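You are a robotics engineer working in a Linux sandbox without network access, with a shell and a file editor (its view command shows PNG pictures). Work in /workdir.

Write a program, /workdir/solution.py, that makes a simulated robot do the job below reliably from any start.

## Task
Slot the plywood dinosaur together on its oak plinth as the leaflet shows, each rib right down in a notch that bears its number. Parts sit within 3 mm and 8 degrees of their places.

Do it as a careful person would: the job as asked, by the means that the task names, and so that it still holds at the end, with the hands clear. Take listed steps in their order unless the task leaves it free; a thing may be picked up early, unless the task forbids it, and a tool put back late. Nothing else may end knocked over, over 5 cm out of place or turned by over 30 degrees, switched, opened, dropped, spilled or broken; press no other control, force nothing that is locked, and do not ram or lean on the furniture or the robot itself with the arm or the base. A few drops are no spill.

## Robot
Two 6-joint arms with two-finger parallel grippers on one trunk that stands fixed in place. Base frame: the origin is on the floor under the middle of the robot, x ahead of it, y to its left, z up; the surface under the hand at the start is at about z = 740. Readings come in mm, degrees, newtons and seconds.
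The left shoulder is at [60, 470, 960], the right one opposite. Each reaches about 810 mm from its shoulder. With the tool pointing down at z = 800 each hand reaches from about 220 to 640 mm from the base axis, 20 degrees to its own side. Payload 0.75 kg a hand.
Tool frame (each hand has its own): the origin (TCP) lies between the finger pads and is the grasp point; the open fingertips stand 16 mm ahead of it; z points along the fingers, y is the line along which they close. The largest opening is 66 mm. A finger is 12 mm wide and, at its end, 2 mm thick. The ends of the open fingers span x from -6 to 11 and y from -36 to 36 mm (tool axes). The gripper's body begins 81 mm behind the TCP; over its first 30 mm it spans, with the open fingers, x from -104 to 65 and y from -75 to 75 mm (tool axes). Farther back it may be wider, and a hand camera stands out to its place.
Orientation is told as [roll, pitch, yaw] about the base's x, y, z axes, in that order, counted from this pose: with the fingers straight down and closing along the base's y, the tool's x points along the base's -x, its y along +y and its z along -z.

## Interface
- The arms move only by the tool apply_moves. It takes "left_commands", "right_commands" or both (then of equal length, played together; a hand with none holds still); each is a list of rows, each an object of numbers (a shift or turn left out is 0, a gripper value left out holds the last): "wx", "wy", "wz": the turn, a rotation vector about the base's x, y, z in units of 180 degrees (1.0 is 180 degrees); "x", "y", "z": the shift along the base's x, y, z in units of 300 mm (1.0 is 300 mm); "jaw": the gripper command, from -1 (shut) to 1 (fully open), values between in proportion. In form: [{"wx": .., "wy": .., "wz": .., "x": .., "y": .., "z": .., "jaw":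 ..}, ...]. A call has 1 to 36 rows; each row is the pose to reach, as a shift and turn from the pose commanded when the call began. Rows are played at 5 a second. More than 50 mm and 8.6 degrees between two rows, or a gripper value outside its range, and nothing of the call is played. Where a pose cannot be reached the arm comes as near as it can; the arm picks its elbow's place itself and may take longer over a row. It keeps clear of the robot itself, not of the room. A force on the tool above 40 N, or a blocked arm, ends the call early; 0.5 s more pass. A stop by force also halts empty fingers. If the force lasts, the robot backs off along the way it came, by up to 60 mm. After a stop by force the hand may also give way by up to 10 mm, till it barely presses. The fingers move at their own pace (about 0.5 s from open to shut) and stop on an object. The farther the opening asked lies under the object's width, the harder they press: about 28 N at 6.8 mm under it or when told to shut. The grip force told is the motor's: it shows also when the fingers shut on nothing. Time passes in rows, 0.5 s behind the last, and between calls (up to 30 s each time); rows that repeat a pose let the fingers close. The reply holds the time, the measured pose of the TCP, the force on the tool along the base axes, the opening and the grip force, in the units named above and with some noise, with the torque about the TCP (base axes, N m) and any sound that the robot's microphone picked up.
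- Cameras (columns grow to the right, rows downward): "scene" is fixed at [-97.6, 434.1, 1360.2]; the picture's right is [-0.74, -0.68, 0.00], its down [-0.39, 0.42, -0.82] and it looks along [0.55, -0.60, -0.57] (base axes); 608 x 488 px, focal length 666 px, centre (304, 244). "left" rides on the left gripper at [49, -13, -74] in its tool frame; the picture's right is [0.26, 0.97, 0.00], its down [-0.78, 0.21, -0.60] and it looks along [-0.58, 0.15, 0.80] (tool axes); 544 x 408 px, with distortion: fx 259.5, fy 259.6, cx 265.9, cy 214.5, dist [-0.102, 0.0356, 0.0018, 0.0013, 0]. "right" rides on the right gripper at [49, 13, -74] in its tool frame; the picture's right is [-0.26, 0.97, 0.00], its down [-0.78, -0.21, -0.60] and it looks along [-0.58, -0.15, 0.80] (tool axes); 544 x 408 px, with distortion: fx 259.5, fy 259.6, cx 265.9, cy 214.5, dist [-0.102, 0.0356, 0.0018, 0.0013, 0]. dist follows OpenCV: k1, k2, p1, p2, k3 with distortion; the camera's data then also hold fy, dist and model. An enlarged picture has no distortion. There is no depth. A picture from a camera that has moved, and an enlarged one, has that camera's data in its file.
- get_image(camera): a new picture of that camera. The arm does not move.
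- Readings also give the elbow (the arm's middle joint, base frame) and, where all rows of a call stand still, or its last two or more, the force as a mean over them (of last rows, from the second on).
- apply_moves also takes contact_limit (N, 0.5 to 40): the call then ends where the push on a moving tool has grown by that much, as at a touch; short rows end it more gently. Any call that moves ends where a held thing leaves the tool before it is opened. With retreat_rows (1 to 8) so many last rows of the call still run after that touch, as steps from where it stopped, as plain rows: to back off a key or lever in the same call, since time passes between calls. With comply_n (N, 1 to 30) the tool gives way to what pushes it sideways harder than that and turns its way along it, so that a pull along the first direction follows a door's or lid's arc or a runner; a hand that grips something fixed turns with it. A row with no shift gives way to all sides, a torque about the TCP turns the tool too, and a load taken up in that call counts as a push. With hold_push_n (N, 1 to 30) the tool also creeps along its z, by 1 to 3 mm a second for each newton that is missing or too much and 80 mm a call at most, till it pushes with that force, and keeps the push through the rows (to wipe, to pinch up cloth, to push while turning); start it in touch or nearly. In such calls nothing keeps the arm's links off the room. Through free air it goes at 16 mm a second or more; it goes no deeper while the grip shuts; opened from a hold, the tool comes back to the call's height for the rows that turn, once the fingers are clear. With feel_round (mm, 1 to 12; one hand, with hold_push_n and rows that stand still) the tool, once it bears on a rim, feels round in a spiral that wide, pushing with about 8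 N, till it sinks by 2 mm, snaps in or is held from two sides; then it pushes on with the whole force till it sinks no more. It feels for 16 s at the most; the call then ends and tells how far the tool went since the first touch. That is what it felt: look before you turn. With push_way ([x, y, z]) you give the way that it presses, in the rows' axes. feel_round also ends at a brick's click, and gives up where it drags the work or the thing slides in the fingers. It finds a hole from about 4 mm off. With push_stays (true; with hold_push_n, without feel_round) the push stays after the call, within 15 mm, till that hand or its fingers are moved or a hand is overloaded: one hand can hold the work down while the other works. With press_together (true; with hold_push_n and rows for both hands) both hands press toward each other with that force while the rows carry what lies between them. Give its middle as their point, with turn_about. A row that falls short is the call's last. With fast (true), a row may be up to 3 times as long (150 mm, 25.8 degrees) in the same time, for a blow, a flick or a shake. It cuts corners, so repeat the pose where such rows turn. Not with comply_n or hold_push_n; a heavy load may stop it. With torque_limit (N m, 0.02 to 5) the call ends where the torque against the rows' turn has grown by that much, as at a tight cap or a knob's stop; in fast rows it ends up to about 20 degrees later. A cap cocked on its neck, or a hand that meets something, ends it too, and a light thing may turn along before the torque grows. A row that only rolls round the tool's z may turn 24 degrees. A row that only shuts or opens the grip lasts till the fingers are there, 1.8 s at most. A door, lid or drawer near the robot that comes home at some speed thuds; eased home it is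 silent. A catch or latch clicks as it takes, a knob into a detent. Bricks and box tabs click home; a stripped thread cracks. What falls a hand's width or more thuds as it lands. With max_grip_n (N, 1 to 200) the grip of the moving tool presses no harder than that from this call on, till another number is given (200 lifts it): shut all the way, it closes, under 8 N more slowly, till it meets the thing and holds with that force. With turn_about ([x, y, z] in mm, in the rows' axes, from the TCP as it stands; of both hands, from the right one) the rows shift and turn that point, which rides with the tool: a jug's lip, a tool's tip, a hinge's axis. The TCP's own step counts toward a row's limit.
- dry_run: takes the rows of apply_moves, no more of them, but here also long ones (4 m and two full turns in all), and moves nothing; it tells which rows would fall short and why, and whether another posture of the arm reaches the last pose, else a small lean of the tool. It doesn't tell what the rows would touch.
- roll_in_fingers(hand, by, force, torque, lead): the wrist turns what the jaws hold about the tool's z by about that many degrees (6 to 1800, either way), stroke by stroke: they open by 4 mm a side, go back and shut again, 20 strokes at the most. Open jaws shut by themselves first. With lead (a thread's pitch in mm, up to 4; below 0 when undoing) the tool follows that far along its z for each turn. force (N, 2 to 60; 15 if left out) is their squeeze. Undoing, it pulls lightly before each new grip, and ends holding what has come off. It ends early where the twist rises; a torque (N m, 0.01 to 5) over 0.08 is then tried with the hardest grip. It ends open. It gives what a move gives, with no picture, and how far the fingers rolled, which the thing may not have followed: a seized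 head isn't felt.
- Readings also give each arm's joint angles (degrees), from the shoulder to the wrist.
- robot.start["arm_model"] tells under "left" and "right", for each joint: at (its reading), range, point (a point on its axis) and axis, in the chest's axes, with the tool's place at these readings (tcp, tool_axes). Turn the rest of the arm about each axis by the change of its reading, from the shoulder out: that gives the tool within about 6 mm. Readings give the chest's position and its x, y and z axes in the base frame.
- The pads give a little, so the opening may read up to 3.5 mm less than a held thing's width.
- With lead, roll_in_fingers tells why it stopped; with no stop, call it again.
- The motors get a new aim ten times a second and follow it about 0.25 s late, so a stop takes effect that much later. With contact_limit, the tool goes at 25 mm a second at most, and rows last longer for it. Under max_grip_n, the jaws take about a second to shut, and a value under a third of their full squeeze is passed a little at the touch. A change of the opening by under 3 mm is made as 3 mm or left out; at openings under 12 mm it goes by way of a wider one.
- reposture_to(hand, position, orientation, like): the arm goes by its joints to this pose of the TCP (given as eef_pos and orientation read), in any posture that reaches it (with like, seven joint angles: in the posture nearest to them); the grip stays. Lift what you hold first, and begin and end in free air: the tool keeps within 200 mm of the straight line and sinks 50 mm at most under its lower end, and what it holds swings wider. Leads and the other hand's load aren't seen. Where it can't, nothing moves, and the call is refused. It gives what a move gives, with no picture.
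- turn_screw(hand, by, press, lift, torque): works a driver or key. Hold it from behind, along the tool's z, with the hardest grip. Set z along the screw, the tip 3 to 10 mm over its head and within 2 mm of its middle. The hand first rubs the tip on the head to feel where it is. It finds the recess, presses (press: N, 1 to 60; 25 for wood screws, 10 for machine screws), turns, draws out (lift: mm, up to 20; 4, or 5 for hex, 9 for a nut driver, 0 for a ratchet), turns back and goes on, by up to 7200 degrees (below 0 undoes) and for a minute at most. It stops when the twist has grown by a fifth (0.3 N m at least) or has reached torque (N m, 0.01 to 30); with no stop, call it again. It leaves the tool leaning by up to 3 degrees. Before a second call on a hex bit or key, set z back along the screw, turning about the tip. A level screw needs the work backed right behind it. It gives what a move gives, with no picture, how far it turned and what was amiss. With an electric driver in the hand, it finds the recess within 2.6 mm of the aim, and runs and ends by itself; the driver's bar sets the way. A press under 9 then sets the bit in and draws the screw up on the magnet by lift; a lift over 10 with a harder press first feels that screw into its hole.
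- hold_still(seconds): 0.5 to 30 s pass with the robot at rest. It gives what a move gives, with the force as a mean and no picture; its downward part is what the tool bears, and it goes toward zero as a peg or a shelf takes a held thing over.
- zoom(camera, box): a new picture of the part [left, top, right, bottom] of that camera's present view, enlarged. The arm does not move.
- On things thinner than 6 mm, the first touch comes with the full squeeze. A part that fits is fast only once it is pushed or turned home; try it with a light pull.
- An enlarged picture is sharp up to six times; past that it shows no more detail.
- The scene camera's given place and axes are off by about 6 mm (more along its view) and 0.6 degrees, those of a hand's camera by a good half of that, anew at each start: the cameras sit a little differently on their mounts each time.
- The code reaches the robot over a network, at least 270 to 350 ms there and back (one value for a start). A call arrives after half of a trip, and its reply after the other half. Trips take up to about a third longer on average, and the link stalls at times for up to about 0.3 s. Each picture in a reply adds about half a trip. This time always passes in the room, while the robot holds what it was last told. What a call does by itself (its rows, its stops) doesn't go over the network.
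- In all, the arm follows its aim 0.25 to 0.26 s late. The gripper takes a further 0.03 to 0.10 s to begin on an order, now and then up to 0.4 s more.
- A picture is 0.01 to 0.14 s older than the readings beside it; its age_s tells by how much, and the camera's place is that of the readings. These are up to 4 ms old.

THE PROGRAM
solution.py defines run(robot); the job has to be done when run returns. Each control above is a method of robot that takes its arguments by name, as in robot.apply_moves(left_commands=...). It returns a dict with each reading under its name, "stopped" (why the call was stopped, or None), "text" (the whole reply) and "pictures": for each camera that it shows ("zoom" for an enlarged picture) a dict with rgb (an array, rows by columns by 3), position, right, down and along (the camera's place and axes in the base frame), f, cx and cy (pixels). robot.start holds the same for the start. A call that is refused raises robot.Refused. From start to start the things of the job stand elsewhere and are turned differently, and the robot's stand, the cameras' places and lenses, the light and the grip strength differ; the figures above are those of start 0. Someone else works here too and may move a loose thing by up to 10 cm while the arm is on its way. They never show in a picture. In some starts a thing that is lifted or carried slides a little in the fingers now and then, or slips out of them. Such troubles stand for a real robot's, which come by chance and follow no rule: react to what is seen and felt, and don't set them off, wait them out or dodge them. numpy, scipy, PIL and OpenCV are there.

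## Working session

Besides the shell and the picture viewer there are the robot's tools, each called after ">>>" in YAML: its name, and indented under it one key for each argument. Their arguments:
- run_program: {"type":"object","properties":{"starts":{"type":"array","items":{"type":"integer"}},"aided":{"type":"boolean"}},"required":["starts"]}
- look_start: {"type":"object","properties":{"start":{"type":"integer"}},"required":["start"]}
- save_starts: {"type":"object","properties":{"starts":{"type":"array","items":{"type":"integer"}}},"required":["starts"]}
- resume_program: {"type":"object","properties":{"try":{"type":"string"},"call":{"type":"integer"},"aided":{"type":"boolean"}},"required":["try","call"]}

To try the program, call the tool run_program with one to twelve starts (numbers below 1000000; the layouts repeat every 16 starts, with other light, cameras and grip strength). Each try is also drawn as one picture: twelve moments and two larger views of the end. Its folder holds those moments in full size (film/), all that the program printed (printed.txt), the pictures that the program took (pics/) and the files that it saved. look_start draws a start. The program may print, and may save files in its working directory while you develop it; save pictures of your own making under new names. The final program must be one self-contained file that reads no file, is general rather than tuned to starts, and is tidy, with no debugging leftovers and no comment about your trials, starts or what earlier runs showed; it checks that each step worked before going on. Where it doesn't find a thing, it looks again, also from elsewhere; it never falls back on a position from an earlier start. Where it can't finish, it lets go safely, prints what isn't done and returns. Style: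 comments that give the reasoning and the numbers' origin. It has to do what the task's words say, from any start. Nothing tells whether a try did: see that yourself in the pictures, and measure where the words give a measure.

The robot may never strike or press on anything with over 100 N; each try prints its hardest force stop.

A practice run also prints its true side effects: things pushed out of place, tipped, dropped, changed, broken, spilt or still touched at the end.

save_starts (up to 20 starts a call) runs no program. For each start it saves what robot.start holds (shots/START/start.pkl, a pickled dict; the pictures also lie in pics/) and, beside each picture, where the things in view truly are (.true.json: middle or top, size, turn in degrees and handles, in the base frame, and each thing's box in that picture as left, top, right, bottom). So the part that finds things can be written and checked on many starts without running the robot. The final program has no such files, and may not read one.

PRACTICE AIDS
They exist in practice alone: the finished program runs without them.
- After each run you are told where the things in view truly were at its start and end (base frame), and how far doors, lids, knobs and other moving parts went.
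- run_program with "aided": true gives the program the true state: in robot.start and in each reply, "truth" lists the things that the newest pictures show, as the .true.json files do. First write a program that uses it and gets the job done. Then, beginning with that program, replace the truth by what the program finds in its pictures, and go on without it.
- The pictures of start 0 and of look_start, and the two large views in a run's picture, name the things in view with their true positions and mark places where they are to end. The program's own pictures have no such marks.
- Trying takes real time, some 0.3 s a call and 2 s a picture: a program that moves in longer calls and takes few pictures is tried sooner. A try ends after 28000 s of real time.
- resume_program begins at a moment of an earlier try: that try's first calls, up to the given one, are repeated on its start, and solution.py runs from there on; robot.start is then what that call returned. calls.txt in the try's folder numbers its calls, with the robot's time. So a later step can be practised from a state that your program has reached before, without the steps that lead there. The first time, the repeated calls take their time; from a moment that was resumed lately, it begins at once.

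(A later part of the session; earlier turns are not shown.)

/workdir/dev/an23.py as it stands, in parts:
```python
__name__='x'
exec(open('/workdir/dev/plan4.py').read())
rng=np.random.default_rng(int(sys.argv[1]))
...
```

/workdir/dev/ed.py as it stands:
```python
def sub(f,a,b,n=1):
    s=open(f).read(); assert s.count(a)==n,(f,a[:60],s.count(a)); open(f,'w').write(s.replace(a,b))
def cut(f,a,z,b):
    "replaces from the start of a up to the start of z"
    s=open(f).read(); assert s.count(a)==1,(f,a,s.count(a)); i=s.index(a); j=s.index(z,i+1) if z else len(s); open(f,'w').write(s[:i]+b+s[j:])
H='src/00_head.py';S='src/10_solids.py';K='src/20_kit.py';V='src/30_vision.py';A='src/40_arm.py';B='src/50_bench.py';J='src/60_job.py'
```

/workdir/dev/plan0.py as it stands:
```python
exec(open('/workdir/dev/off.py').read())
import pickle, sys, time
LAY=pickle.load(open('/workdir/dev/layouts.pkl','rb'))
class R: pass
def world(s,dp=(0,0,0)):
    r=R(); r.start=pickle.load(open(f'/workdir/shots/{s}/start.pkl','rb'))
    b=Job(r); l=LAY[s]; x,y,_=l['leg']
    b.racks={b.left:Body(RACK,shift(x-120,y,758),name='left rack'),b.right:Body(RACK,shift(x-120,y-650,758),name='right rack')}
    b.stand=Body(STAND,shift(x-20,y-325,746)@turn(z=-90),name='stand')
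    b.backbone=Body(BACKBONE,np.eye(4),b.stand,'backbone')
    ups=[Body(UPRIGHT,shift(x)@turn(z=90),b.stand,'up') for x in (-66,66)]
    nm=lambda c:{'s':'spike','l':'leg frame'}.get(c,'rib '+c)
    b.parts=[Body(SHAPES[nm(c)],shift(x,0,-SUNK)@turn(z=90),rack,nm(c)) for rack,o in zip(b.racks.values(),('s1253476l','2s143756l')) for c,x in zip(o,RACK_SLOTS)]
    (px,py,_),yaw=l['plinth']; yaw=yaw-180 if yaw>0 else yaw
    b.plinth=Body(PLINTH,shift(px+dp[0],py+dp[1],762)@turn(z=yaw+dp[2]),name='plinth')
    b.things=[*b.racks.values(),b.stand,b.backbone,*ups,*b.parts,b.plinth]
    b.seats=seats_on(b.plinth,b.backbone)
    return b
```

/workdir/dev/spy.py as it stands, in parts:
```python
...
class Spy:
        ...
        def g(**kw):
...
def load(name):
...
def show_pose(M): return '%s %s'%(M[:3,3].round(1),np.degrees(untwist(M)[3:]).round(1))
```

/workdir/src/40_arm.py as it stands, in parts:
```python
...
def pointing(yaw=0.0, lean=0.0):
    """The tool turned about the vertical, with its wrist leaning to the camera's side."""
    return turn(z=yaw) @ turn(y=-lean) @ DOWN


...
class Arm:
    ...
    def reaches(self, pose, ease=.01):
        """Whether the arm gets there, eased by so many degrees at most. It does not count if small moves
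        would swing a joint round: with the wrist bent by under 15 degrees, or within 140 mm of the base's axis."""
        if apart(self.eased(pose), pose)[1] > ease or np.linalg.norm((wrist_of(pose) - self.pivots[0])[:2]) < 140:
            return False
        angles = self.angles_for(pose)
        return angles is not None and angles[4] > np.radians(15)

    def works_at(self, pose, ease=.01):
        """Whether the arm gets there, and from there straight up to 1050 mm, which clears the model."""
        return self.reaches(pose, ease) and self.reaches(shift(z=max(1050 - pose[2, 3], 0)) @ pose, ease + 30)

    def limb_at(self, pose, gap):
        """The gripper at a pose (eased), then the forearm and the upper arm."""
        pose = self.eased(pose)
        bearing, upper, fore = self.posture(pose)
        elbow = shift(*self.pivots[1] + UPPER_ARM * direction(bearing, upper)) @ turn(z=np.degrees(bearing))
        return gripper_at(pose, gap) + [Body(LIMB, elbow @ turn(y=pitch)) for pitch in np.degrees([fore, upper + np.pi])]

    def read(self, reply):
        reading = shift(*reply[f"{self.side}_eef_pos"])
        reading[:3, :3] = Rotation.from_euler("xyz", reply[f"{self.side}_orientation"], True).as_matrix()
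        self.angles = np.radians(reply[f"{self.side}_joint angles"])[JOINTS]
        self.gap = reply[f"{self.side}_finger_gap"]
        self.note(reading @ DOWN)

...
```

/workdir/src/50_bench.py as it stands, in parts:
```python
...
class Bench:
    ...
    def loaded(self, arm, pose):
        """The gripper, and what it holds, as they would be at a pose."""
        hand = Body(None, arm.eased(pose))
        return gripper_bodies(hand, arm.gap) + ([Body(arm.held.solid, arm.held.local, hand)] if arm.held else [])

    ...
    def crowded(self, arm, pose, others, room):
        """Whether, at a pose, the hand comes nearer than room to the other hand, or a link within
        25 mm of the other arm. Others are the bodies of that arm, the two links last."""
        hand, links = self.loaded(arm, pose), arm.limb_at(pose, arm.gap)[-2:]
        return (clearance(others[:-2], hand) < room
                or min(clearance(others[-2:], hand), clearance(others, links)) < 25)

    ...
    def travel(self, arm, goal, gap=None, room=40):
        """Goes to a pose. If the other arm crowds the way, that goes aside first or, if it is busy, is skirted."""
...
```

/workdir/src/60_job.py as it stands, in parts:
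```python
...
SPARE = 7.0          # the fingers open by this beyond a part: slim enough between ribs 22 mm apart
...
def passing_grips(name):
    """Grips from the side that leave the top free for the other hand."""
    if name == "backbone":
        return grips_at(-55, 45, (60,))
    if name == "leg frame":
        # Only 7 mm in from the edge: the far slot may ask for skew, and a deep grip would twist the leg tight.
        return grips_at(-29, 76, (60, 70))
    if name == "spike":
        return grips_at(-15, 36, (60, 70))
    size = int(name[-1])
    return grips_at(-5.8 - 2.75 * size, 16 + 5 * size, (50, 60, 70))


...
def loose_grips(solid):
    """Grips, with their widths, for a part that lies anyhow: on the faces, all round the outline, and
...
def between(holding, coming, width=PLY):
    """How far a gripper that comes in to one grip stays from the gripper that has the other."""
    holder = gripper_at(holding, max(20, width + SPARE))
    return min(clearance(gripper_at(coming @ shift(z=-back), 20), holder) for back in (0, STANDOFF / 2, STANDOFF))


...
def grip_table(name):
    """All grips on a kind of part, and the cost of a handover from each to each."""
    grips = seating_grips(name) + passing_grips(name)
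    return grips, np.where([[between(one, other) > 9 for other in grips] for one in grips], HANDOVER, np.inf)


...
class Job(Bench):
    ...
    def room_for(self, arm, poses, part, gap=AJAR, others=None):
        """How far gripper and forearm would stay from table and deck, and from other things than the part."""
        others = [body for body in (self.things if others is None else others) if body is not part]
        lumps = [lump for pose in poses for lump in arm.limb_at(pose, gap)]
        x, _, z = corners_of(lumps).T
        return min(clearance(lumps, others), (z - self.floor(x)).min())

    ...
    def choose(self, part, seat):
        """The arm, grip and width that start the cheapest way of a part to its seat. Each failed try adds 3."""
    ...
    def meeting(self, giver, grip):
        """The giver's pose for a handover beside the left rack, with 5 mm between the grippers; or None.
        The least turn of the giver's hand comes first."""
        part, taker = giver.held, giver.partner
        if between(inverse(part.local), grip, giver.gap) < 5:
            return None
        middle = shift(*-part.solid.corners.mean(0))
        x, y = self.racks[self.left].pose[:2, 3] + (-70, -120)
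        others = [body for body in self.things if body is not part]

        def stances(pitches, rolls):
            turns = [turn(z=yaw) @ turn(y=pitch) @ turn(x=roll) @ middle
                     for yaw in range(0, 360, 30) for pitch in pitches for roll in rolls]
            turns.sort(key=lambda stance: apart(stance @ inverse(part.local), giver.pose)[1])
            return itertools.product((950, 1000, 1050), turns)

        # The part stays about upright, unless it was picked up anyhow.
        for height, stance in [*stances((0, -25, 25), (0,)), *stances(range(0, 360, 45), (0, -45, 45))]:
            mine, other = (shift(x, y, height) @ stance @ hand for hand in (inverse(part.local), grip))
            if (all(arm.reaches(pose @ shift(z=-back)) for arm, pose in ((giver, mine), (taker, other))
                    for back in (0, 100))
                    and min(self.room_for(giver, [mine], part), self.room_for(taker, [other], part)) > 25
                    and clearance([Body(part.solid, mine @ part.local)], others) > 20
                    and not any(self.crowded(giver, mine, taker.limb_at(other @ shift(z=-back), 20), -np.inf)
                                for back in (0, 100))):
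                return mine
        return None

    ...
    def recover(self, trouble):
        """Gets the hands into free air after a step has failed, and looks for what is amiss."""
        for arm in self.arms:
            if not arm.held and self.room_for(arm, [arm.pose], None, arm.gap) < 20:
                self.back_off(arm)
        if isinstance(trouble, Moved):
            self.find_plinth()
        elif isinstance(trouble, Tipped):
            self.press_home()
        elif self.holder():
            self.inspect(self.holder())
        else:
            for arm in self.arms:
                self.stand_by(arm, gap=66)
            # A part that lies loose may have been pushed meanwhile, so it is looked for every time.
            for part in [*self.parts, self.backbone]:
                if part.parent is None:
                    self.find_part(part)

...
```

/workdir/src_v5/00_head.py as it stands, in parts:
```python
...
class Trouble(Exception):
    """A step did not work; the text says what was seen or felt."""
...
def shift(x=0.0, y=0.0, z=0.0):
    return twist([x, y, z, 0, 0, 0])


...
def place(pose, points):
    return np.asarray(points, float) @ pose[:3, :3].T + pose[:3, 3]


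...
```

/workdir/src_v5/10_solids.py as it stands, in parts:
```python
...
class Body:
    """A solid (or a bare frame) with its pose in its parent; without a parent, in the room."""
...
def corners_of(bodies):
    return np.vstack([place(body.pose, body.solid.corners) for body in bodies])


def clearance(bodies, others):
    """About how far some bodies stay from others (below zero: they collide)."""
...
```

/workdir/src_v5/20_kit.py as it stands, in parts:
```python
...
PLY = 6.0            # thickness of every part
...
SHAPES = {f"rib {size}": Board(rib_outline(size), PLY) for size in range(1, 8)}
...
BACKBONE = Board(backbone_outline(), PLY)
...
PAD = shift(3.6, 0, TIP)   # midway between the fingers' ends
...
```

>>> run_program:
  starts: [2,4,6,9]

```text
start 2: the program ran to its end; ended at 13970 s after 4012 calls; force stops 0; side effects: wd rib5 on the floor; wd rib11 on the floor; wd rib12 on the floor; wd rib5 is still touched; picture: runs/051_start2/film.png
truly, at the start (base frame, mm): oak plinth middle [381.0, -328.0, 751.0], turned 108.0 degrees; leg frame middle [585.0, 5.0, 796.0], turned 0.0 degrees; leg frame middle [585.0, -645.0, 796.0], turned 0.0 degrees; dinosaur backbone middle [565.0, -329.0, 785.0], turned -90.0 degrees; size one rib middle [375.0, 5.0, 778.0], turned 0.0 degrees; size two rib middle [345.0, -645.0, 783.0], turned 0.0 degrees; size three rib middle [465.0, 5.0, 787.0], turned 0.0 degrees; size four rib middle [435.0, -645.0, 792.0], turned 0.0 degrees; size five rib middle [435.0, 5.0, 796.0], turned 0.0 degrees; size six rib middle [555.0, -645.0, 801.0], turned 0.0 degrees; size seven rib middle [525.0, 5.0, 805.0], turned 0.0 degrees; size seven rib middle [495.0, -645.0, 805.0], turned 0.0 degrees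; size six rib middle [555.0, 5.0, 801.0], turned 0.0 degrees; size five rib middle [525.0, -645.0, 796.0], turned 0.0 degrees; size four rib middle [495.0, 5.0, 792.0], turned 0.0 degrees; size three rib middle [465.0, -645.0, 787.0], turned 0.0 degrees
truly, at the end (base frame, mm): oak plinth middle [381.0, -327.0, 751.0], turned 108.0 degrees; leg frame middle [361.0, -265.0, 800.0], turned 108.0 degrees; leg frame middle [401.0, -390.0, 800.0], turned 108.0 degrees; dinosaur backbone middle [489.0, -296.0, 786.0], turned -50.0 degrees; size one rib middle [405.0, -171.0, 768.0], turned -34.0 degrees; size two rib middle [262.0, -214.0, 753.0], turned 0.0 degrees; size three rib middle [421.0, -192.0, 765.0], turned -24.0 degrees; size four rib middle [277.0, -345.0, 759.0], turned 17.0 degrees; size five rib middle [473.0, -226.0, 769.0], turned 139.0 degrees; size seven rib middle [343.0, -511.0, 799.0], turned 45.0 degrees; size seven rib middle [292.0, -331.0, 758.0], turned -163.0 degrees; size six rib middle [379.0, -125.0, 767.0], turned -127.0 degrees; size five rib middle [242.0, -482.0, 743.0], turned 174.0 degrees; size four rib middle [458.0, -199.0, 755.0], turned -45.0 degrees; size three rib middle [135.0, -237.0, 3.0], turned -31.0 degrees; size two rib middle [181.0, -307.0, 3.0], turned -80.0 degrees
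.++.X.++XXXXXXXXXXX real 12940

start 4: the program crashed; ended at 7339 s after 2477 calls; force stops 0; side effects: wd rib14 is still touched; wd rib15 is still touched; picture: runs/051_start4/film.png
truly, at the start (base frame, mm): oak plinth middle [398.0, -185.0, 751.0], turned 80.0 degrees; leg frame middle [535.0, 55.0, 796.0], turned 0.0 degrees; leg frame middle [535.0, -595.0, 796.0], turned 0.0 degrees; dinosaur backbone middle [515.0, -279.0, 785.0], turned -90.0 degrees; size one rib middle [325.0, 55.0, 778.0], turned 0.0 degrees; size two rib middle [295.0, -595.0, 783.0], turned 0.0 degrees; size three rib middle [415.0, 55.0, 787.0], turned 0.0 degrees; size four rib middle [385.0, -595.0, 792.0], turned 0.0 degrees; size five rib middle [385.0, 55.0, 796.0], turned 0.0 degrees; size six rib middle [505.0, -595.0, 801.0], turned 0.0 degrees; size seven rib middle [475.0, 55.0, 805.0], turned 0.0 degrees; size seven rib middle [445.0, -595.0, 805.0], turned 0.0 degrees; size six rib middle [505.0, 55.0, 801.0], turned 0.0 degrees; size five rib middle [475.0, -595.0, 796.0], turned 0.0 degrees; size four rib middle [445.0, 55.0, 792.0], turned 0.0 degrees; size three rib middle [415.0, -595.0, 787.0], turned 0.0 degrees
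truly, at the end (base frame, mm): oak plinth middle [398.0, -185.0, 751.0], turned 80.0 degrees; leg frame middle [410.0, -120.0, 800.0], turned 80.0 degrees; leg frame middle [386.0, -250.0, 800.0], turned 80.0 degrees; dinosaur backbone middle [396.0, -195.0, 843.0], turned -101.0 degrees; size one rib middle [425.0, -45.0, 840.0], turned -101.0 degrees; size two rib middle [376.0, -304.0, 844.0], turned -101.0 degrees; size three rib middle [362.0, 183.0, 743.0], turned 159.0 degrees; size four rib middle [272.0, -200.0, 743.0], turned -5.0 degrees; size five rib middle [408.0, -131.0, 862.0], turned -101.0 degrees; size six rib middle [392.0, -218.0, 867.0], turned 79.0 degrees; size seven rib middle [400.0, -174.0, 869.0], turned -101.0 degrees; size seven rib middle [395.0, -199.0, 880.0], turned -101.0 degrees; size six rib middle [328.0, -490.0, 750.0], turned 100.0 degrees; size five rib middle [388.0, -239.0, 862.0], turned 79.0 degrees; size four rib middle [412.0, -110.0, 856.0], turned 79.0 degrees; size three rib middle [380.0, -283.0, 849.0], turned -100.0 degrees
e "solution.py", line 2028, in run
    try: b.insist(b.fill,seat); res.append('+' if len(dropped)>n else '.')
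         ~~~~~~~~^^^^^^^^^^^^^
  File "solution.py", line 1880, in insist
    raise trouble
  File "solution.py", line 1874, in insist
    self.recover(trouble)
    ~~~~~~~~~~~~^^^^^^^^^
  File "solution.py", line 1853, in recover
    self.back_off(arm)
    ~~~~~~~~~~~~~^^^^^
  File "solution.py", line 1514, in back_off
    arm.move(arm.pose @ shift(z=-STANDOFF), pace=12, touching=True)
    ~~~~~~~~^^^^^^^^^^^^^^^^^^^^^^^^^^^^^^^^^^^^^^^^^^^^^^^^^^^^^^^
  File "solution.py", line 907, in move
    self.follow([*path, last][1:] + [last + share * (end - last) for share in (.6, .9, 1)], gap)
    ~~~~~~~~~~~^^^^^^^^^^^^^^^^^^^^^^^^^^^^^^^^^^^^^^^^^^^^^^^^^^^^^^^^^^^^^^^^^^^^^^^^^^^^^^^^^
  File "solution.py", line 2023, in follow
    return fol(s,path,gap)
  File "solution.py", line 901, in follow
    self.send(aims, gap)
    ~~~~~~~~~^^^^^^^^^^^
  File "solution.py", line 884, in send
    raise Stopped(f"the {self.side} arm was stopped: {stop}")
<run_path>.Stopped: the left arm was stopped: row 1 (row 1: the arm would meet the robot's body; short by 11.0 mm and 1.0 degrees)

During handling of the above exception, another exception occurred:

Traceback (most recent call last):
  File "solution.py", line 2032, in run
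    if a.held: b.put_down(a)
               ~~~~~~~~~~^^^
  File "solution.py", line 1904, in put_down
    self.travel(arm, shift(z=20) @ pose)
    ~~~~~~~~~~~^^^^^^^^^^^^^^^^^^^^^^^^^
  File "solution.py", line 1080, in travel
    self.stand_by(other, room=None)
    ~~~~~~~~~~~~~^^^^^^^^^^^^^^^^^^
  File "solution.py", line 1085, in stand_by
    self.travel(arm, shift(330, 300 * arm.way, height) @ pointing(-60 * arm.way, 30), gap, room)
    ~~~~~~~~~~~^^^^^^^^^^^^^^^^^^^^^^^^^^^^^^^^^^^^^^^^^^^^^^^^^^^^^^^^^^^^^^^^^^^^^^^^^^^^^^^^^
  File "solution.py", line 1081, in travel
    arm.move(*way, gap=gap)
    ~~~~~~~~^^^^^^^^^^^^^^^
  File "solution.py", line 909, in move
    self.expect(goals[-1])
    ~~~~~~~~~~~^^^^^^^^^^^
  File "solution.py", line 915, in expect
    raise Stopped(f"the {self.side} arm is held up on its way to {goal[:3, 3].round()}")
<run_path>.Stopped: the left arm is held up on its way to [ 330.  300. 1000.]

start 6: the program ran to its end; ended at 15233 s after 4662 calls; force stops 0; side effects: none; picture: runs/051_start6/film.png
truly, at the start (base frame, mm): oak plinth middle [371.0, -173.0, 751.0], turned 101.0 degrees; leg frame middle [535.0, 155.0, 796.0], turned 0.0 degrees; leg frame middle [535.0, -495.0, 796.0], turned 0.0 degrees; dinosaur backbone middle [515.0, -179.0, 785.0], turned -90.0 degrees; size one rib middle [325.0, 155.0, 778.0], turned 0.0 degrees; size two rib middle [295.0, -495.0, 783.0], turned 0.0 degrees; size three rib middle [415.0, 155.0, 787.0], turned 0.0 degrees; size four rib middle [385.0, -495.0, 792.0], turned 0.0 degrees; size five rib middle [385.0, 155.0, 796.0], turned 0.0 degrees; size six rib middle [505.0, -495.0, 801.0], turned 0.0 degrees; size seven rib middle [475.0, 155.0, 805.0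], turned 0.0 degrees; size seven rib middle [445.0, -495.0, 805.0], turned 0.0 degrees; size six rib middle [505.0, 155.0, 801.0], turned 0.0 degrees; size five rib middle [475.0, -495.0, 796.0], turned 0.0 degrees; size four rib middle [445.0, 155.0, 792.0], turned 0.0 degrees; size three rib middle [415.0, -495.0, 787.0], turned 0.0 degrees
truly, at the end (base frame, mm): oak plinth middle [370.0, -173.0, 751.0], turned 101.0 degrees; leg frame middle [357.0, -108.0, 800.0], turned -79.0 degrees; leg frame middle [383.0, -240.0, 800.0], turned 101.0 degrees; dinosaur backbone middle [381.0, -222.0, 853.0], turned -83.0 degrees; size one rib middle [293.0, 157.0, 761.0], turned -120.0 degrees; size three rib middle [372.0, -118.0, 885.0], turned -83.0 degrees; size four rib middle [324.0, 102.0, 789.0], turned 178.0 degrees; size five rib middle [374.0, -162.0, 883.0], turned 97.0 degrees; size six rib middle [233.0, -333.0, 743.0], turned -165.0 degrees; size seven rib middle [295.0, -319.0, 799.0], turned -131.0 degrees; size seven rib middle [363.0, -305.0, 793.0], turned -122.0 degrees; size six rib middle [283.0, -396.0, 795.0], turned -90.0 degrees; size five rib middle [281.0, -124.0, 759.0], turned 165.0 degrees; size four rib middle [371.0, -140.0, 881.0], turned -83.0 degrees; size three rib middle [455.0, -398.0, 743.0], turned 57.0 degrees; size two rib middle [365.0, -94.0, 876.0], turned 97.0 degrees
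++.X+.++XXXXXXXXXXX real 13727

start 9: the program crashed; ended at 344 s after 133 calls; force stops 0; side effects: wd legs0 is still touched; picture: runs/051_start9/film.png
truly, at the start (base frame, mm): oak plinth middle [464.0, -330.0, 751.0], turned 76.0 degrees; leg frame middle [635.0, 55.0, 796.0], turned 0.0 degrees; leg frame middle [635.0, -595.0, 796.0], turned 0.0 degrees; dinosaur backbone middle [615.0, -279.0, 785.0], turned -90.0 degrees; size one rib middle [425.0, 55.0, 778.0], turned 0.0 degrees; size two rib middle [395.0, -595.0, 783.0], turned 0.0 degrees; size three rib middle [515.0, 55.0, 787.0], turned 0.0 degrees; size four rib middle [485.0, -595.0, 792.0], turned 0.0 degrees; size five rib middle [485.0, 55.0, 796.0], turned 0.0 degrees; size six rib middle [605.0, -595.0, 801.0], turned 0.0 degrees; size seven rib middle [575.0, 55.0, 805.0], turned 0.0 degrees; size seven rib middle [545.0, -595.0, 805.0], turned 0.0 degrees; size six rib middle [605.0, 55.0, 801.0], turned 0.0 degrees; size five rib middle [575.0, -595.0, 796.0], turned 0.0 degrees; size four rib middle [545.0, 55.0, 792.0], turned 0.0 degrees; size three rib middle [515.0, -595.0, 787.0], turned 0.0 degrees
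truly, at the end (base frame, mm): oak plinth middle [464.0, -330.0, 751.0], turned 76.0 degrees; leg frame middle [422.0, 34.0, 844.0], turned 179.0 degrees; leg frame middle [635.0, -595.0, 796.0], turned 0.0 degrees; dinosaur backbone middle [615.0, -280.0, 785.0], turned -90.0 degrees; size one rib middle [426.0, 55.0, 778.0], turned 0.0 degrees; size two rib middle [395.0, -595.0, 783.0], turned 0.0 degrees; size three rib middle [515.0, 71.0, 787.0], turned 0.0 degrees; size four rib middle [485.0, -595.0, 792.0], turned 0.0 degrees; size five rib middle [485.0, 55.0, 796.0], turned 0.0 degrees; size six rib middle [605.0, -595.0, 801.0], turned 0.0 degrees; size seven rib middle [575.0, 56.0, 805.0], turned 0.0 degrees; size seven rib middle [545.0, -595.0, 805.0], turned 0.0 degrees; size six rib middle [605.0, 55.0, 801.0], turned 0.0 degrees; size five rib middle [575.0, -595.0, 796.0], turned 0.0 degrees; size four rib middle [545.0, 55.0, 792.0], turned 0.0 degrees; size three rib middle [515.0, -595.0, 787.0], turned 0.0 degrees
Traceback (most recent call last):
  File "solution.py", line 2028, in run
    try: b.insist(b.fill,seat); res.append('+' if len(dropped)>n else '.')
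         ~~~~~~~~^^^^^^^^^^^^^
  File "solution.py", line 1880, in insist
    raise trouble
  File "solution.py", line 1874, in insist
    self.recover(trouble)
    ~~~~~~~~~~~~^^^^^^^^^
  File "solution.py", line 1853, in recover
    self.back_off(arm)
    ~~~~~~~~~~~~~^^^^^
  File "solution.py", line 1514, in back_off
    arm.move(arm.pose @ shift(z=-STANDOFF), pace=12, touching=True)
    ~~~~~~~~^^^^^^^^^^^^^^^^^^^^^^^^^^^^^^^^^^^^^^^^^^^^^^^^^^^^^^^
  File "solution.py", line 907, in move
    self.follow([*path, last][1:] + [last + share * (end - last) for share in (.6, .9, 1)], gap)
    ~~~~~~~~~~~^^^^^^^^^^^^^^^^^^^^^^^^^^^^^^^^^^^^^^^^^^^^^^^^^^^^^^^^^^^^^^^^^^^^^^^^^^^^^^^^^
  File "solution.py", line 2023, in follow
    return fol(s,path,gap)
  File "solution.py", line 901, in follow
    self.send(aims, gap)
    ~~~~~~~~~^^^^^^^^^^^
  File "solution.py", line 884, in send
    raise Stopped(f"the {self.side} arm was stopped: {stop}")
<run_path>.Stopped: the right arm was stopped: row 1 (row 1: the arm would meet the robot's body; short by 8.0 mm and 1.0 degrees)

During handling of the above exception, another exception occurred:

Traceback (most recent call last):
  File "solution.py", line 2032, in run
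    if a.held: b.put_down(a)
               ~~~~~~~~~~^^^
  File "solution.py", line 1904, in put_down
    self.travel(arm, shift(z=20) @ pose)
    ~~~~~~~~~~~^^^^^^^^^^^^^^^^^^^^^^^^^
  File "solution.py", line 1081, in travel
    arm.move(*way, gap=gap)
    ~~~~~~~~^^^^^^^^^^^^^^^
  File "solution.py", line 909, in move
    self.expect(goals[-1])
    ~~~~~~~~~~~^^^^^^^^^^^
  File "solution.py", line 915, in expect
    raise Stopped(f"the {self.side} arm is held up on its way to {goal[:3, 3].round()}")
<run_path>.Stopped: the left arm is held up on its way to [426.  57. 863.]
```

```bash
cd /workdir; for s in 9 4 2 6; do echo "== $s"; grep -n -E '===|DROP|Setback|saved fail|!! [^t]|lies|hand over|pick' runs/051_start$s/log.txt | grep -v heard | cut -c1-150 | awk '/saved fail/{n++} {print} n>=1{exit}' | tail -n 32; done
```

```text
== 9
12:=== seat 0 leg frame
14: pick left 6.0 [636.  59. 745.] [29. -0. 76.] [-147.4    0.   103.2]
18: hand over 1
19:DROP leg frame left [516. -24. 956.] at 70
21:Setback: test drop.
25:  lies [520.4 -19.4 766.8] [-73.7  69.2 -81.2] [576.2 -25.6 767. ]
27: pick right 17.0 [520. -19. 767.] [29.   4.1  5.1] [-50.5 -50.5 -79.3]
33: hand over 10
36:   !! 118 right hand out of reach, approached as far as the arm can row 5 (row 5: the arm would meet the robot's body; short by 5.0 mm and 0.0 degr
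37:Setback: the right arm was stopped: row 5 (row 5: the arm would meet the robot's body; short by 5.0 mm and 0.0 degrees).
39:   !! 120 right hand out of reach, approached as far as the arm can row 1 (row 1: the arm would meet the robot's body; short by 9.0 mm and 1.0 degr
40:Setback: the right arm was stopped: row 1 (row 1: the arm would meet the robot's body; short by 9.0 mm and 1.0 degrees).
42:   !! 122 right hand out of reach, approached as far as the arm can row 1 (row 1: the arm would meet the robot's body; short by 7.0 mm and 1.0 degr
43:Setback: the right arm was stopped: row 1 (row 1: the arm would meet the robot's body; short by 7.0 mm and 1.0 degrees).
45:   !! 124 right hand out of reach, approached as far as the arm can row 1 (row 1: the arm would meet the robot's body; short by 8.0 mm and 1.0 degr
46:Setback: the right arm was stopped: row 1 (row 1: the arm would meet the robot's body; short by 8.0 mm and 1.0 degrees).
48:   !! 126 right hand out of reach, approached as far as the arm can row 1 (row 1: the arm would meet the robot's body; short by 8.0 mm and 1.0 degr
49:Setback: the right arm was stopped: row 1 (row 1: the arm would meet the robot's body; short by 8.0 mm and 1.0 degrees).
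51:   !! 128 right hand out of reach, approached as far as the arm can row 1 (row 1: the arm would meet the robot's body; short by 8.0 mm and 1.0 degr
52:Setback: the right arm was stopped: row 1 (row 1: the arm would meet the robot's body; short by 8.0 mm and 1.0 degrees).
54:   !! 130 right hand out of reach, approached as far as the arm can row 1 (row 1: the arm would meet the robot's body; short by 8.0 mm and 1.0 degr
55:Setback: the right arm was stopped: row 1 (row 1: the arm would meet the robot's body; short by 8.0 mm and 1.0 degrees).
64:saved fail at 130
== 4
165:=== seat 4 rib 2
167: pick right 6.0 [358.  60. 746.] [ 0.  0. 56.] [  0. 145.   0.]
184:=== seat 5 rib 3
186: pick left 6.0 [418.  61. 746.] [14. -0. 31.] [-147.4    0.   103.2]
190: hand over 0
191:DROP rib 3 left [405.  31. 930.] at 401
193:Setback: test drop.
206:  lies [432.7 -25.2 801.8] [ -10.2  -31.3 -101. ] [427.3 -10.6 830.2]
218:  lies [ 621.1 -302.9  780. ] [-13.6 -13.6  79.1] [ 611.3 -302.   810.8]
225:  lies [ 489.7 -589.9  809.4] [-103.5 -120.5  -30. ] [ 489.6 -574.6  780.8]
226:Setback: the rib 3 is not to be found.
239:  lies [431.  -24.6 811.4] [ -21.4  -33.6 -113. ] [431.3  -6.7 838.4]
251:  lies [ 620.9 -303.2  779.9] [-13.4 -13.3  79.5] [ 611.3 -302.3  810.9]
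258:  lies [ 486.9 -591.8  810. ] [-107.3 -112.4  -33. ] [ 487.4 -574.7  782.5]
259:Setback: the rib 3 is not to be found.
268:  lies [351.4 227.9 742.4] [89.1 14.  13.4] [361.1 196.9 742.5]
284:  lies [ 486.  -596.6  809.8] [-110.8 -110.8  -31.9] [ 487.  -580.2  781.8]
285:Setback: the rib 3 is not to be found.
294:  lies [351.2 227.8 742.7] [89.3 14.1 13.4] [361.  196.9 742.6]
296:Setback: there is no way to take the rib 3 to its seat.
304:  lies [441.8  47.6 831.6] [-25.6 -38.2  74.3] [419.9  45.6 855.4]
311:  lies [431.4  22.9 836.7] [ 80.   52.5 -65.1] [426.6  -9.2 837.4]
323:  lies [ 620.5 -302.8  779.2] [-11.5 -12.1  78.3] [ 611.9 -302.2  810.4]
330:  lies [ 485.5 -549.1  799.2] [ 80.2 -78.6  62.3] [ 485.9 -580.5  791.5]
331:Setback: the rib 3 is not to be found.
335:  lies [351.3 227.8 742.7] [89.3 14.1 13.5] [361.1 196.9 742.6]
337:Setback: there is no way to take the rib 3 to its seat.
341:  lies [351.4 227.9 742.4] [89.1 14.1 13.3] [361.1 197.  742.5]
345:  lies [351.3 227.8 742.5] [88.9 14.  13. ] [360.9 196.9 742.7]
347:Setback: there is no way to take the rib 3 to its seat.
350:  File "solution.py", line 1560, in pick
356:saved fail at 691
== 2
210:  lies [428.8   0.4 768.4] [  1.3  -0.1 -91.2] [428.4   0.1 795.9]
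217:  lies [ 407.9 -521.4  847.4] [-35.5  13.2  -1.8] [ 414.  -505.7  869.2]
218:Setback: the rib 2 is not to be found.
226:  lies [ 383.1 -378.6  867.2] [-112.3   87.1   43.7] [ 380.1 -359.   848.1]
237:  lies [ 672.2 -387.   786.6] [-17.6  -9.8  61.3] [ 664.3 -382.5  812.6]
244:  lies [427.4   8.1 817. ] [  94.6 -116.    45.2] [428.4  -9.9 796.2]
251:  lies [ 398.4 -536.   844. ] [  2.2  54.1 167.9] [ 399.6 -519.9  866.4]
252:Setback: the rib 2 is not to be found.
260:  lies [ 370.4 -325.4  845.5] [ 55.8  67.6 -56.5] [ 377.7 -351.8  848.8]
271:  lies [ 648.6 -397.7  833.5] [-71.7  99.1  22.1] [ 662.3 -378.4  819.3]
278:  lies [426.6  13.5 814. ] [  94.8 -107.7   49.3] [427.9  -6.6 795.2]
285:  lies [ 397.9 -535.9  842.6] [-34.6   3.   -2.2] [ 399.5 -520.2  865.3]
286:Setback: the rib 2 is not to be found.
294:  lies [ 155.3 -253.4  893.8] [-93.4  83.2  29.2] [ 161.9 -231.1  878.9]
305:  lies [ 647.1 -396.2  829.1] [-68.   92.5  19.6] [ 662.7 -376.5  817.9]
312:  lies [428.5   0.9 765.3] [  0.9   2.3 -92.1] [428.9  -0.1 792.8]
319:  lies [ 431.6 -485.3  890.6] [ -15.3 -133.6   42.9] [ 413.6 -497.5  873.7]
320:Setback: the rib 2 is not to be found.
338:  lies [ 646.5 -396.8  837.6] [-132.3  -88.4  -64.6] [ 660.3 -383.1  818.1]
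345:  lies [430.6   0.4 765.9] [  3.    0.2 -93.1] [429.8  -0.6 793.4]
352:  lies [ 396.9 -524.5  837.4] [  6.4  55.5 169. ] [ 399.1 -508.2  859.5]
353:Setback: the rib 2 is not to be found.
361:  lies [ 162.6 -199.3  876.1] [ 78.   48.4 -55.6] [ 161.  -226.8  877.5]
373:  lies [ 647.4 -396.   829.1] [-68.1  92.9  19.3] [ 663.1 -376.4  817.8]
380:  lies [428.6  -3.3 769.6] [ -6.4  -2.  -92.6] [430.   -0.8 797. ]
387:  lies [ 398.  -536.1  840.5] [-34.9   3.4  -1.2] [ 399.7 -520.3  863. ]
388:Setback: the rib 2 is not to be found.
405:  lies [ 648.9 -397.7  835.2] [-131.5  -88.8  -61.3] [ 661.6 -383.8  815.2]
412:  lies [430.1   0.3 765.4] [  2.5   0.4 -92.1] [429.4  -0.5 793. ]
419:  lies [ 395.2 -527.5  833.2] [-36.2   6.   -3. ] [ 398.3 -511.4  855.4]
420:Setback: the rib 2 is not to be found.
429:saved fail at 873
== 6
25:Setback: test drop.
29:  lies [407.2 265.7 743.5] [-70.6  66.6 -66.7] [463.3 269.1 743.8]
31: pick left 22.2 [407. 266. 743.] [-27.8   1.   62.3] [-59.8  82.3  82.3]
38: hand over 0
54:=== seat 1 leg frame
56: pick right 6.0 [ 526. -496.  747.] [ 0.  0. 77.] [-180.    0.    0.]
64:DROP leg frame right [ 372. -238.  850.] at 143
65:Setback: test drop.
69:  lies [ 375.6 -237.2  751. ] [ 0.4 -0.4 11.2] [ 375.2 -237.7  807.1]
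71: pick right 6.0 [ 376. -237.  751.] [ 0.  0. 77.] [  0. 180.   0.]
90:=== seat 2 backbone
92: pick right 6.0 [ 507. -171.  747.] [ 0.  0. 50.] [  0. 180.   0.]
113:=== seat 3 rib 1
115: pick left 6.0 [318. 155. 747.] [ 0.  0. 47.] [-177.3    0.    31.3]
119:DROP rib 1 left [322. 154. 849.] at 241
120:Setback: test drop.
124:  lies [319.3 157.3 757.5] [-32.3 -36.8  85.3] [303.5 156.2 773.8]
126:Setback: there is no way to take the rib 1 to its seat.
133:  lies [319.4 157.3 757.6] [ 36.6 -32.4 -84.4] [303.6 156.3 773.8]
135:Setback: there is no way to take the rib 1 to its seat.
140:  lies [319.4 157.6 757.6] [ 36.8 -32.3 -84.9] [303.6 156.5 773.9]
142:Setback: there is no way to take the rib 1 to its seat.
147:  lies [319.4 157.5 757.4] [ 36.7 -32.3 -84.9] [303.6 156.4 773.6]
149:Setback: there is no way to take the rib 1 to its seat.
154:  lies [319.3 157.3 757.7] [ 36.7 -32.2 -84.9] [303.5 156.2 774. ]
156:Setback: there is no way to take the rib 1 to its seat.
162:  lies [319.1 157.4 757.8] [-32.3 -36.8  85.3] [303.3 156.4 774. ]
164:Setback: there is no way to take the rib 1 to its seat.
169:  lies [319.4 157.1 757.4] [ 37.  -32.3 -85.4] [303.5 156.  773.6]
171:Setback: there is no way to take the rib 1 to its seat.
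174:  File "solution.py", line 1560, in pick
180:saved fail at 367
```

```bash
cd /workdir; cat > dev/an28.py <<'E'
__name__='x'
exec(open('/workdir/dev/plan4.py').read().replace('',''))
import io,contextlib
b=world(4)
for name,solid in {**SHAPES,'backbone':BACKBONE}.items():
    G=loose_grips(solid); known=grip_table(name)[0]
    edge=[(g,w) for g,w in G if w>PLY]; ok=[(g,w) for g,w in edge if any(between(g,o,w)>9 for o in known)]
    best=max((max(between(g,o,w) for o in known) for g,w in edge),default=0)
    print(name,len(G),'edge',len(edge),'passable',len(ok),'best %.1f'%best,sorted({(round(w),*(g@PAD)[[0,2],3].round().astype(int).tolist()) for g,w in edge}),'OK',sorted({round(w) for g,w in ok}),flush=True)
E
python3 dev/an28.py; ls runs/051_start4/*.pkl runs/051_start6/*.pkl | tr '\n' ' '
```

```text
rib 1 174 edge 96 passable 62 best 39.5 [(20, 0, 50), (20, 0, 51), (20, 0, 52), (41, 0, 5), (41, 0, 6), (41, 0, 7), (42, 0, 11), (42, 0, 12), (42, 0, 13)] OK [41, 42]
rib 2 180 edge 72 passable 52 best 42.5 [(21, 0, 58), (21, 0, 59), (21, 0, 60), (51, 0, 14), (51, 0, 15), (51, 0, 16)] OK [21, 51]
rib 3 144 edge 24 passable 8 best 13.7 [(22, 0, 65), (22, 0, 66), (22, 0, 67)] OK [22]
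rib 4 160 edge 40 passable 24 best 17.4 [(23, 0, 73), (23, 0, 74), (23, 0, 75), (26, -13, 40), (26, 13, 40)] OK [23, 26]
rib 5 172 edge 40 passable 38 best 20.9 [(24, 0, 80), (24, 0, 81), (24, 0, 82), (27, -14, 46), (27, 14, 46)] OK [24, 27]
rib 6 188 edge 56 passable 56 best 30.3 [(25, 0, 88), (25, 0, 89), (25, 0, 90), (28, -16, 52), (28, -15, 52), (28, -14, 52), (28, 14, 52), (28, 15, 52), (28, 16, 52)] OK [25, 28]
rib 7 202 edge 64 passable 64 best 34.1 [(26, 0, 96), (26, 0, 97), (29, -17, 57), (29, -16, 58), (29, 16, 58), (29, 17, 57)] OK [26, 29]
leg frame 258 edge 128 passable 128 best 69.0 [(17, -29, 5), (17, -29, 6), (17, -29, 7), (17, 29, 5), (17, 29, 6), (17, 29, 7), (18, -30, 29), (18, -30, 30), (18, -30, 31), (18, 30, 29), (18, 30, 30), (18, 30, 31), (22, -28, 61), (22, -28, 62), (22, 28, 61), (22, 28, 62)] OK [17, 18, 22]
spike 42 edge 24 passable 16 best 22.9 [(30, 0, 10), (30, 0, 11), (30, 0, 12)] OK [30]
backbone 243 edge 168 passable 164 best 99.0 [(42, -59, 45), (42, -58, 45), (42, -57, 45), (42, 57, 45), (42, 58, 45), (42, 59, 45), (44, -42, 49), (44, -41, 49), (44, -40, 50), (44, 40, 50), (44, 41, 49), (44, 42, 49), (47, -20, 53), (47, -19, 53), (47, -18, 53), (47, 18, 53), (47, 19, 53), (47, 20, 53), (48, -1, 54), (48, 0, 54), (48, 1, 54)] OK [42, 44, 47, 48]
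runs/051_start4/fail13.pkl runs/051_start4/fail16.pkl runs/051_start4/fail17.pkl runs/051_start4/fail18.pkl runs/051_start4/fail5.pkl runs/051_start4/fail8.pkl runs/051_start4/s1.pkl runs/051_start4/s10.pkl runs/051_start4/s11.pkl runs/051_start4/s12.pkl runs/051_start4/s13.pkl runs/051_start4/s15.pkl runs/051_start4/s16.pkl runs/051_start4/s2.pkl runs/051_start4/s3.pkl runs/051_start4/s4.pkl runs/051_start4/s5.pkl runs/051_start4/s7.pkl runs/051_start4/s8.pkl runs/051_start6/fail10.pkl runs/051_start6/fail11.pkl runs/051_start6/fail12.pkl runs/051_start6/fail13.pkl runs/051_start6/fail14.pkl runs/051_start6/fail15.pkl runs/051_start6/fail16.pkl runs/051_start6/fail17.pkl runs/051_start6/fail18.pkl runs/051_start6/fail3.pkl runs/051_start6/fail8.pkl runs/051_start6/fail9.pkl runs/051_start6/replies.pkl runs/051_start6/s1.pkl runs/051_start6/s2.pkl runs/051_start6/s3.pkl runs/051_start6/s5.pkl runs/051_start6/s6.pkl runs/051_start6/s7.pkl runs/051_start6/s8.pkl 
```

```bash
cd /workdir; cat > /tmp/e.py <<'E'
exec(open('/workdir/dev/ed.py').read())
sub(J,'16 + 5 * size, (50, 60, 70))','16 + 5 * size, (50, 60, 70, 100))')
sub(J,'''            if (all(arm.reaches(pose @ shift(z=-back)) for arm, pose in ((giver, mine), (taker, other))
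                    for back in (0, 100))
                    and min(self.room_for(giver, [mine], part), self.room_for(taker, [other], part)) > 25
                    and clearance([Body(part.solid, mine @ part.local)], others) > 20
                    and not any(self.crowded(giver, mine, taker.limb_at(other @ shift(z=-back), 20), -np.inf)
                                for back in (0, 100))):
''','''            # The taker comes in from 100 mm back, and the giver draws back as far.
            ways = {arm: [pose, pose @ shift(z=-100)] for arm, pose in ((giver, mine), (taker, other))}
            if (all(arm.reaches(pose) for arm, way in ways.items() for pose in way)
                    and all(self.room_for(arm, way, part) > 25 for arm, way in ways.items())
                    and clearance([Body(part.solid, mine @ part.local)], others) > 20
                    and not any(self.crowded(giver, mine, taker.limb_at(pose, 20), -np.inf) for pose in ways[taker])):
''')
sub(J,"if not arm.held and self.room_for(arm, [arm.pose], None, arm.gap) < 20:","if not arm.held and clearance(arm.bodies[:2], self.things) < 15:")
cut(J,'''        others = [body for body in self.things if body is not part]
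        spots = np.linspace''','''        self.travel(arm, shift(z=20) @ pose)''','''        others = [body for body in self.things if body is not part]
        spots = np.linspace(*(place(rack.pose, (-70, 0, 0)) for rack in self.racks.values()), 14)
        poses = [shift(*spot) @ pointing(yaw, lean) for spot in spots for yaw in range(0, 360, 30) for lean in (0, 45)]
        poses = [shift(z=self.table - corners_of(self.loaded(arm, pose))[:, 2].min()) @ pose for pose in poses]
        room, pose = max(((clearance(self.loaded(arm, pose), others), pose) for pose in poses if arm.works_at(pose)),
                         key=lambda option: option[0], default=(0, None))
        if room < 5:
            raise Trouble(f"there is no place to put the {part.name} down")
''')
E
python3 /tmp/e.py; python3 dev/an28.py | cut -c1-48 | head -4; cat > dev/an29.py <<'E'
exec(open('/workdir/dev/off.py').read())
import sys
for f,nm in (('runs/051_start4/fail5.pkl','rib 3'),('runs/051_start6/fail3.pkl','rib 1')):
    b=load(f); p=[p for p in b.parts if p.parent is None][0]; b.tried.clear(); seat=[s for s in b.seats if s.name==nm and not s.part][0]
    print(p.name,show_pose(p.pose))
    try: a,g,w=b.choose(p,seat); print(a.side,w,show_pose(g@PAD))
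    except Trouble as e:
        print(e)
        G=loose_grips(p.solid)
        for arm in b.arms:
            r=[(round(b.room_for(arm,[p.pose@g@shift(z=-45),p.pose@g],p,w+SPARE),1),round(w),bool(arm.works_at(p.pose@g,10))) for g,w in G if (p.pose@g)[2,2]<-.3]; print(arm.side,sorted(r)[::-1][:12])
E
python3 dev/an29.py
```

```text
rib 1 174 edge 96 passable 74 best 39.5 [(20, 0,
rib 2 180 edge 72 passable 60 best 42.5 [(21, 0,
rib 3 144 edge 24 passable 16 best 26.3 [(22, 0,
rib 4 160 edge 40 passable 32 best 29.1 [(23, 0,
rib 3 [351.3 227.8 742.5] [88.9 14.  13. ]
 choose 14.965928836563439 154 2 of 321
left 22.0 [ 0.  -1.  66.3] [ 69.3 -69.3  69.3]
rib 1 [319.4 157.1 757.4] [ 37.  -32.3 -85.4]
 choose inf None 0 of 381
there is no way to take the rib 1 to its seat
left [(np.float64(-0.0), 20, True), (np.float64(-0.3), 20, True), (np.float64(-1.4), 20, True), (np.float64(-1.4), 20, True), (np.float64(-8.1), 42, True), (np.float64(-8.3), 42, True), (np.float64(-10.3), 42, True), (np.float64(-10.3), 20, True), (np.float64(-10.4), 41, True), (np.float64(-10.4), 41, True), (np.float64(-10.5), 42, True), (np.float64(-10.5), 20, True)]
right [(np.float64(0.7), 42, False), (np.float64(0.6), 42, False), (np.float64(-1.2), 42, False), (np.float64(-1.2), 42, False), (np.float64(-1.5), 42, False), (np.float64(-1.6), 20, False), (np.float64(-2.1), 41, False), (np.float64(-2.5), 42, False), (np.float64(-2.7), 20, False), (np.float64(-2.8), 42, False), (np.float64(-3.1), 41, False), (np.float64(-3.3), 41, False)]
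```

```bash
cd /workdir; ls; cat build.sh; wc -l src/*; ls runs | tail -8
```

```text
__pycache__
build.sh
dev
dump.py
mont.py
pics
runs
shots
solution.py
src
src_v1
src_v2
src_v3
src_v4
src_v5
start0
tidy_043.py
#!/bin/bash
# ./build.sh [dev tail files]; without tails: the final program, with the #DEV lines left out
cd /workdir
if [ $# -eq 0 ]; then cat src/*.py | grep -v '#DEV' > solution.py; else cat src/*.py "$@" > solution.py; fi
python3 -m py_compile solution.py
   103 src/00_head.py
   132 src/10_solids.py
    84 src/20_kit.py
   316 src/30_vision.py
   350 src/40_arm.py
   296 src/50_bench.py
   652 src/60_job.py
  1933 total
048_start6
048_start9
049_start120
050_start120
051_start2
051_start4
051_start6
051_start9
```

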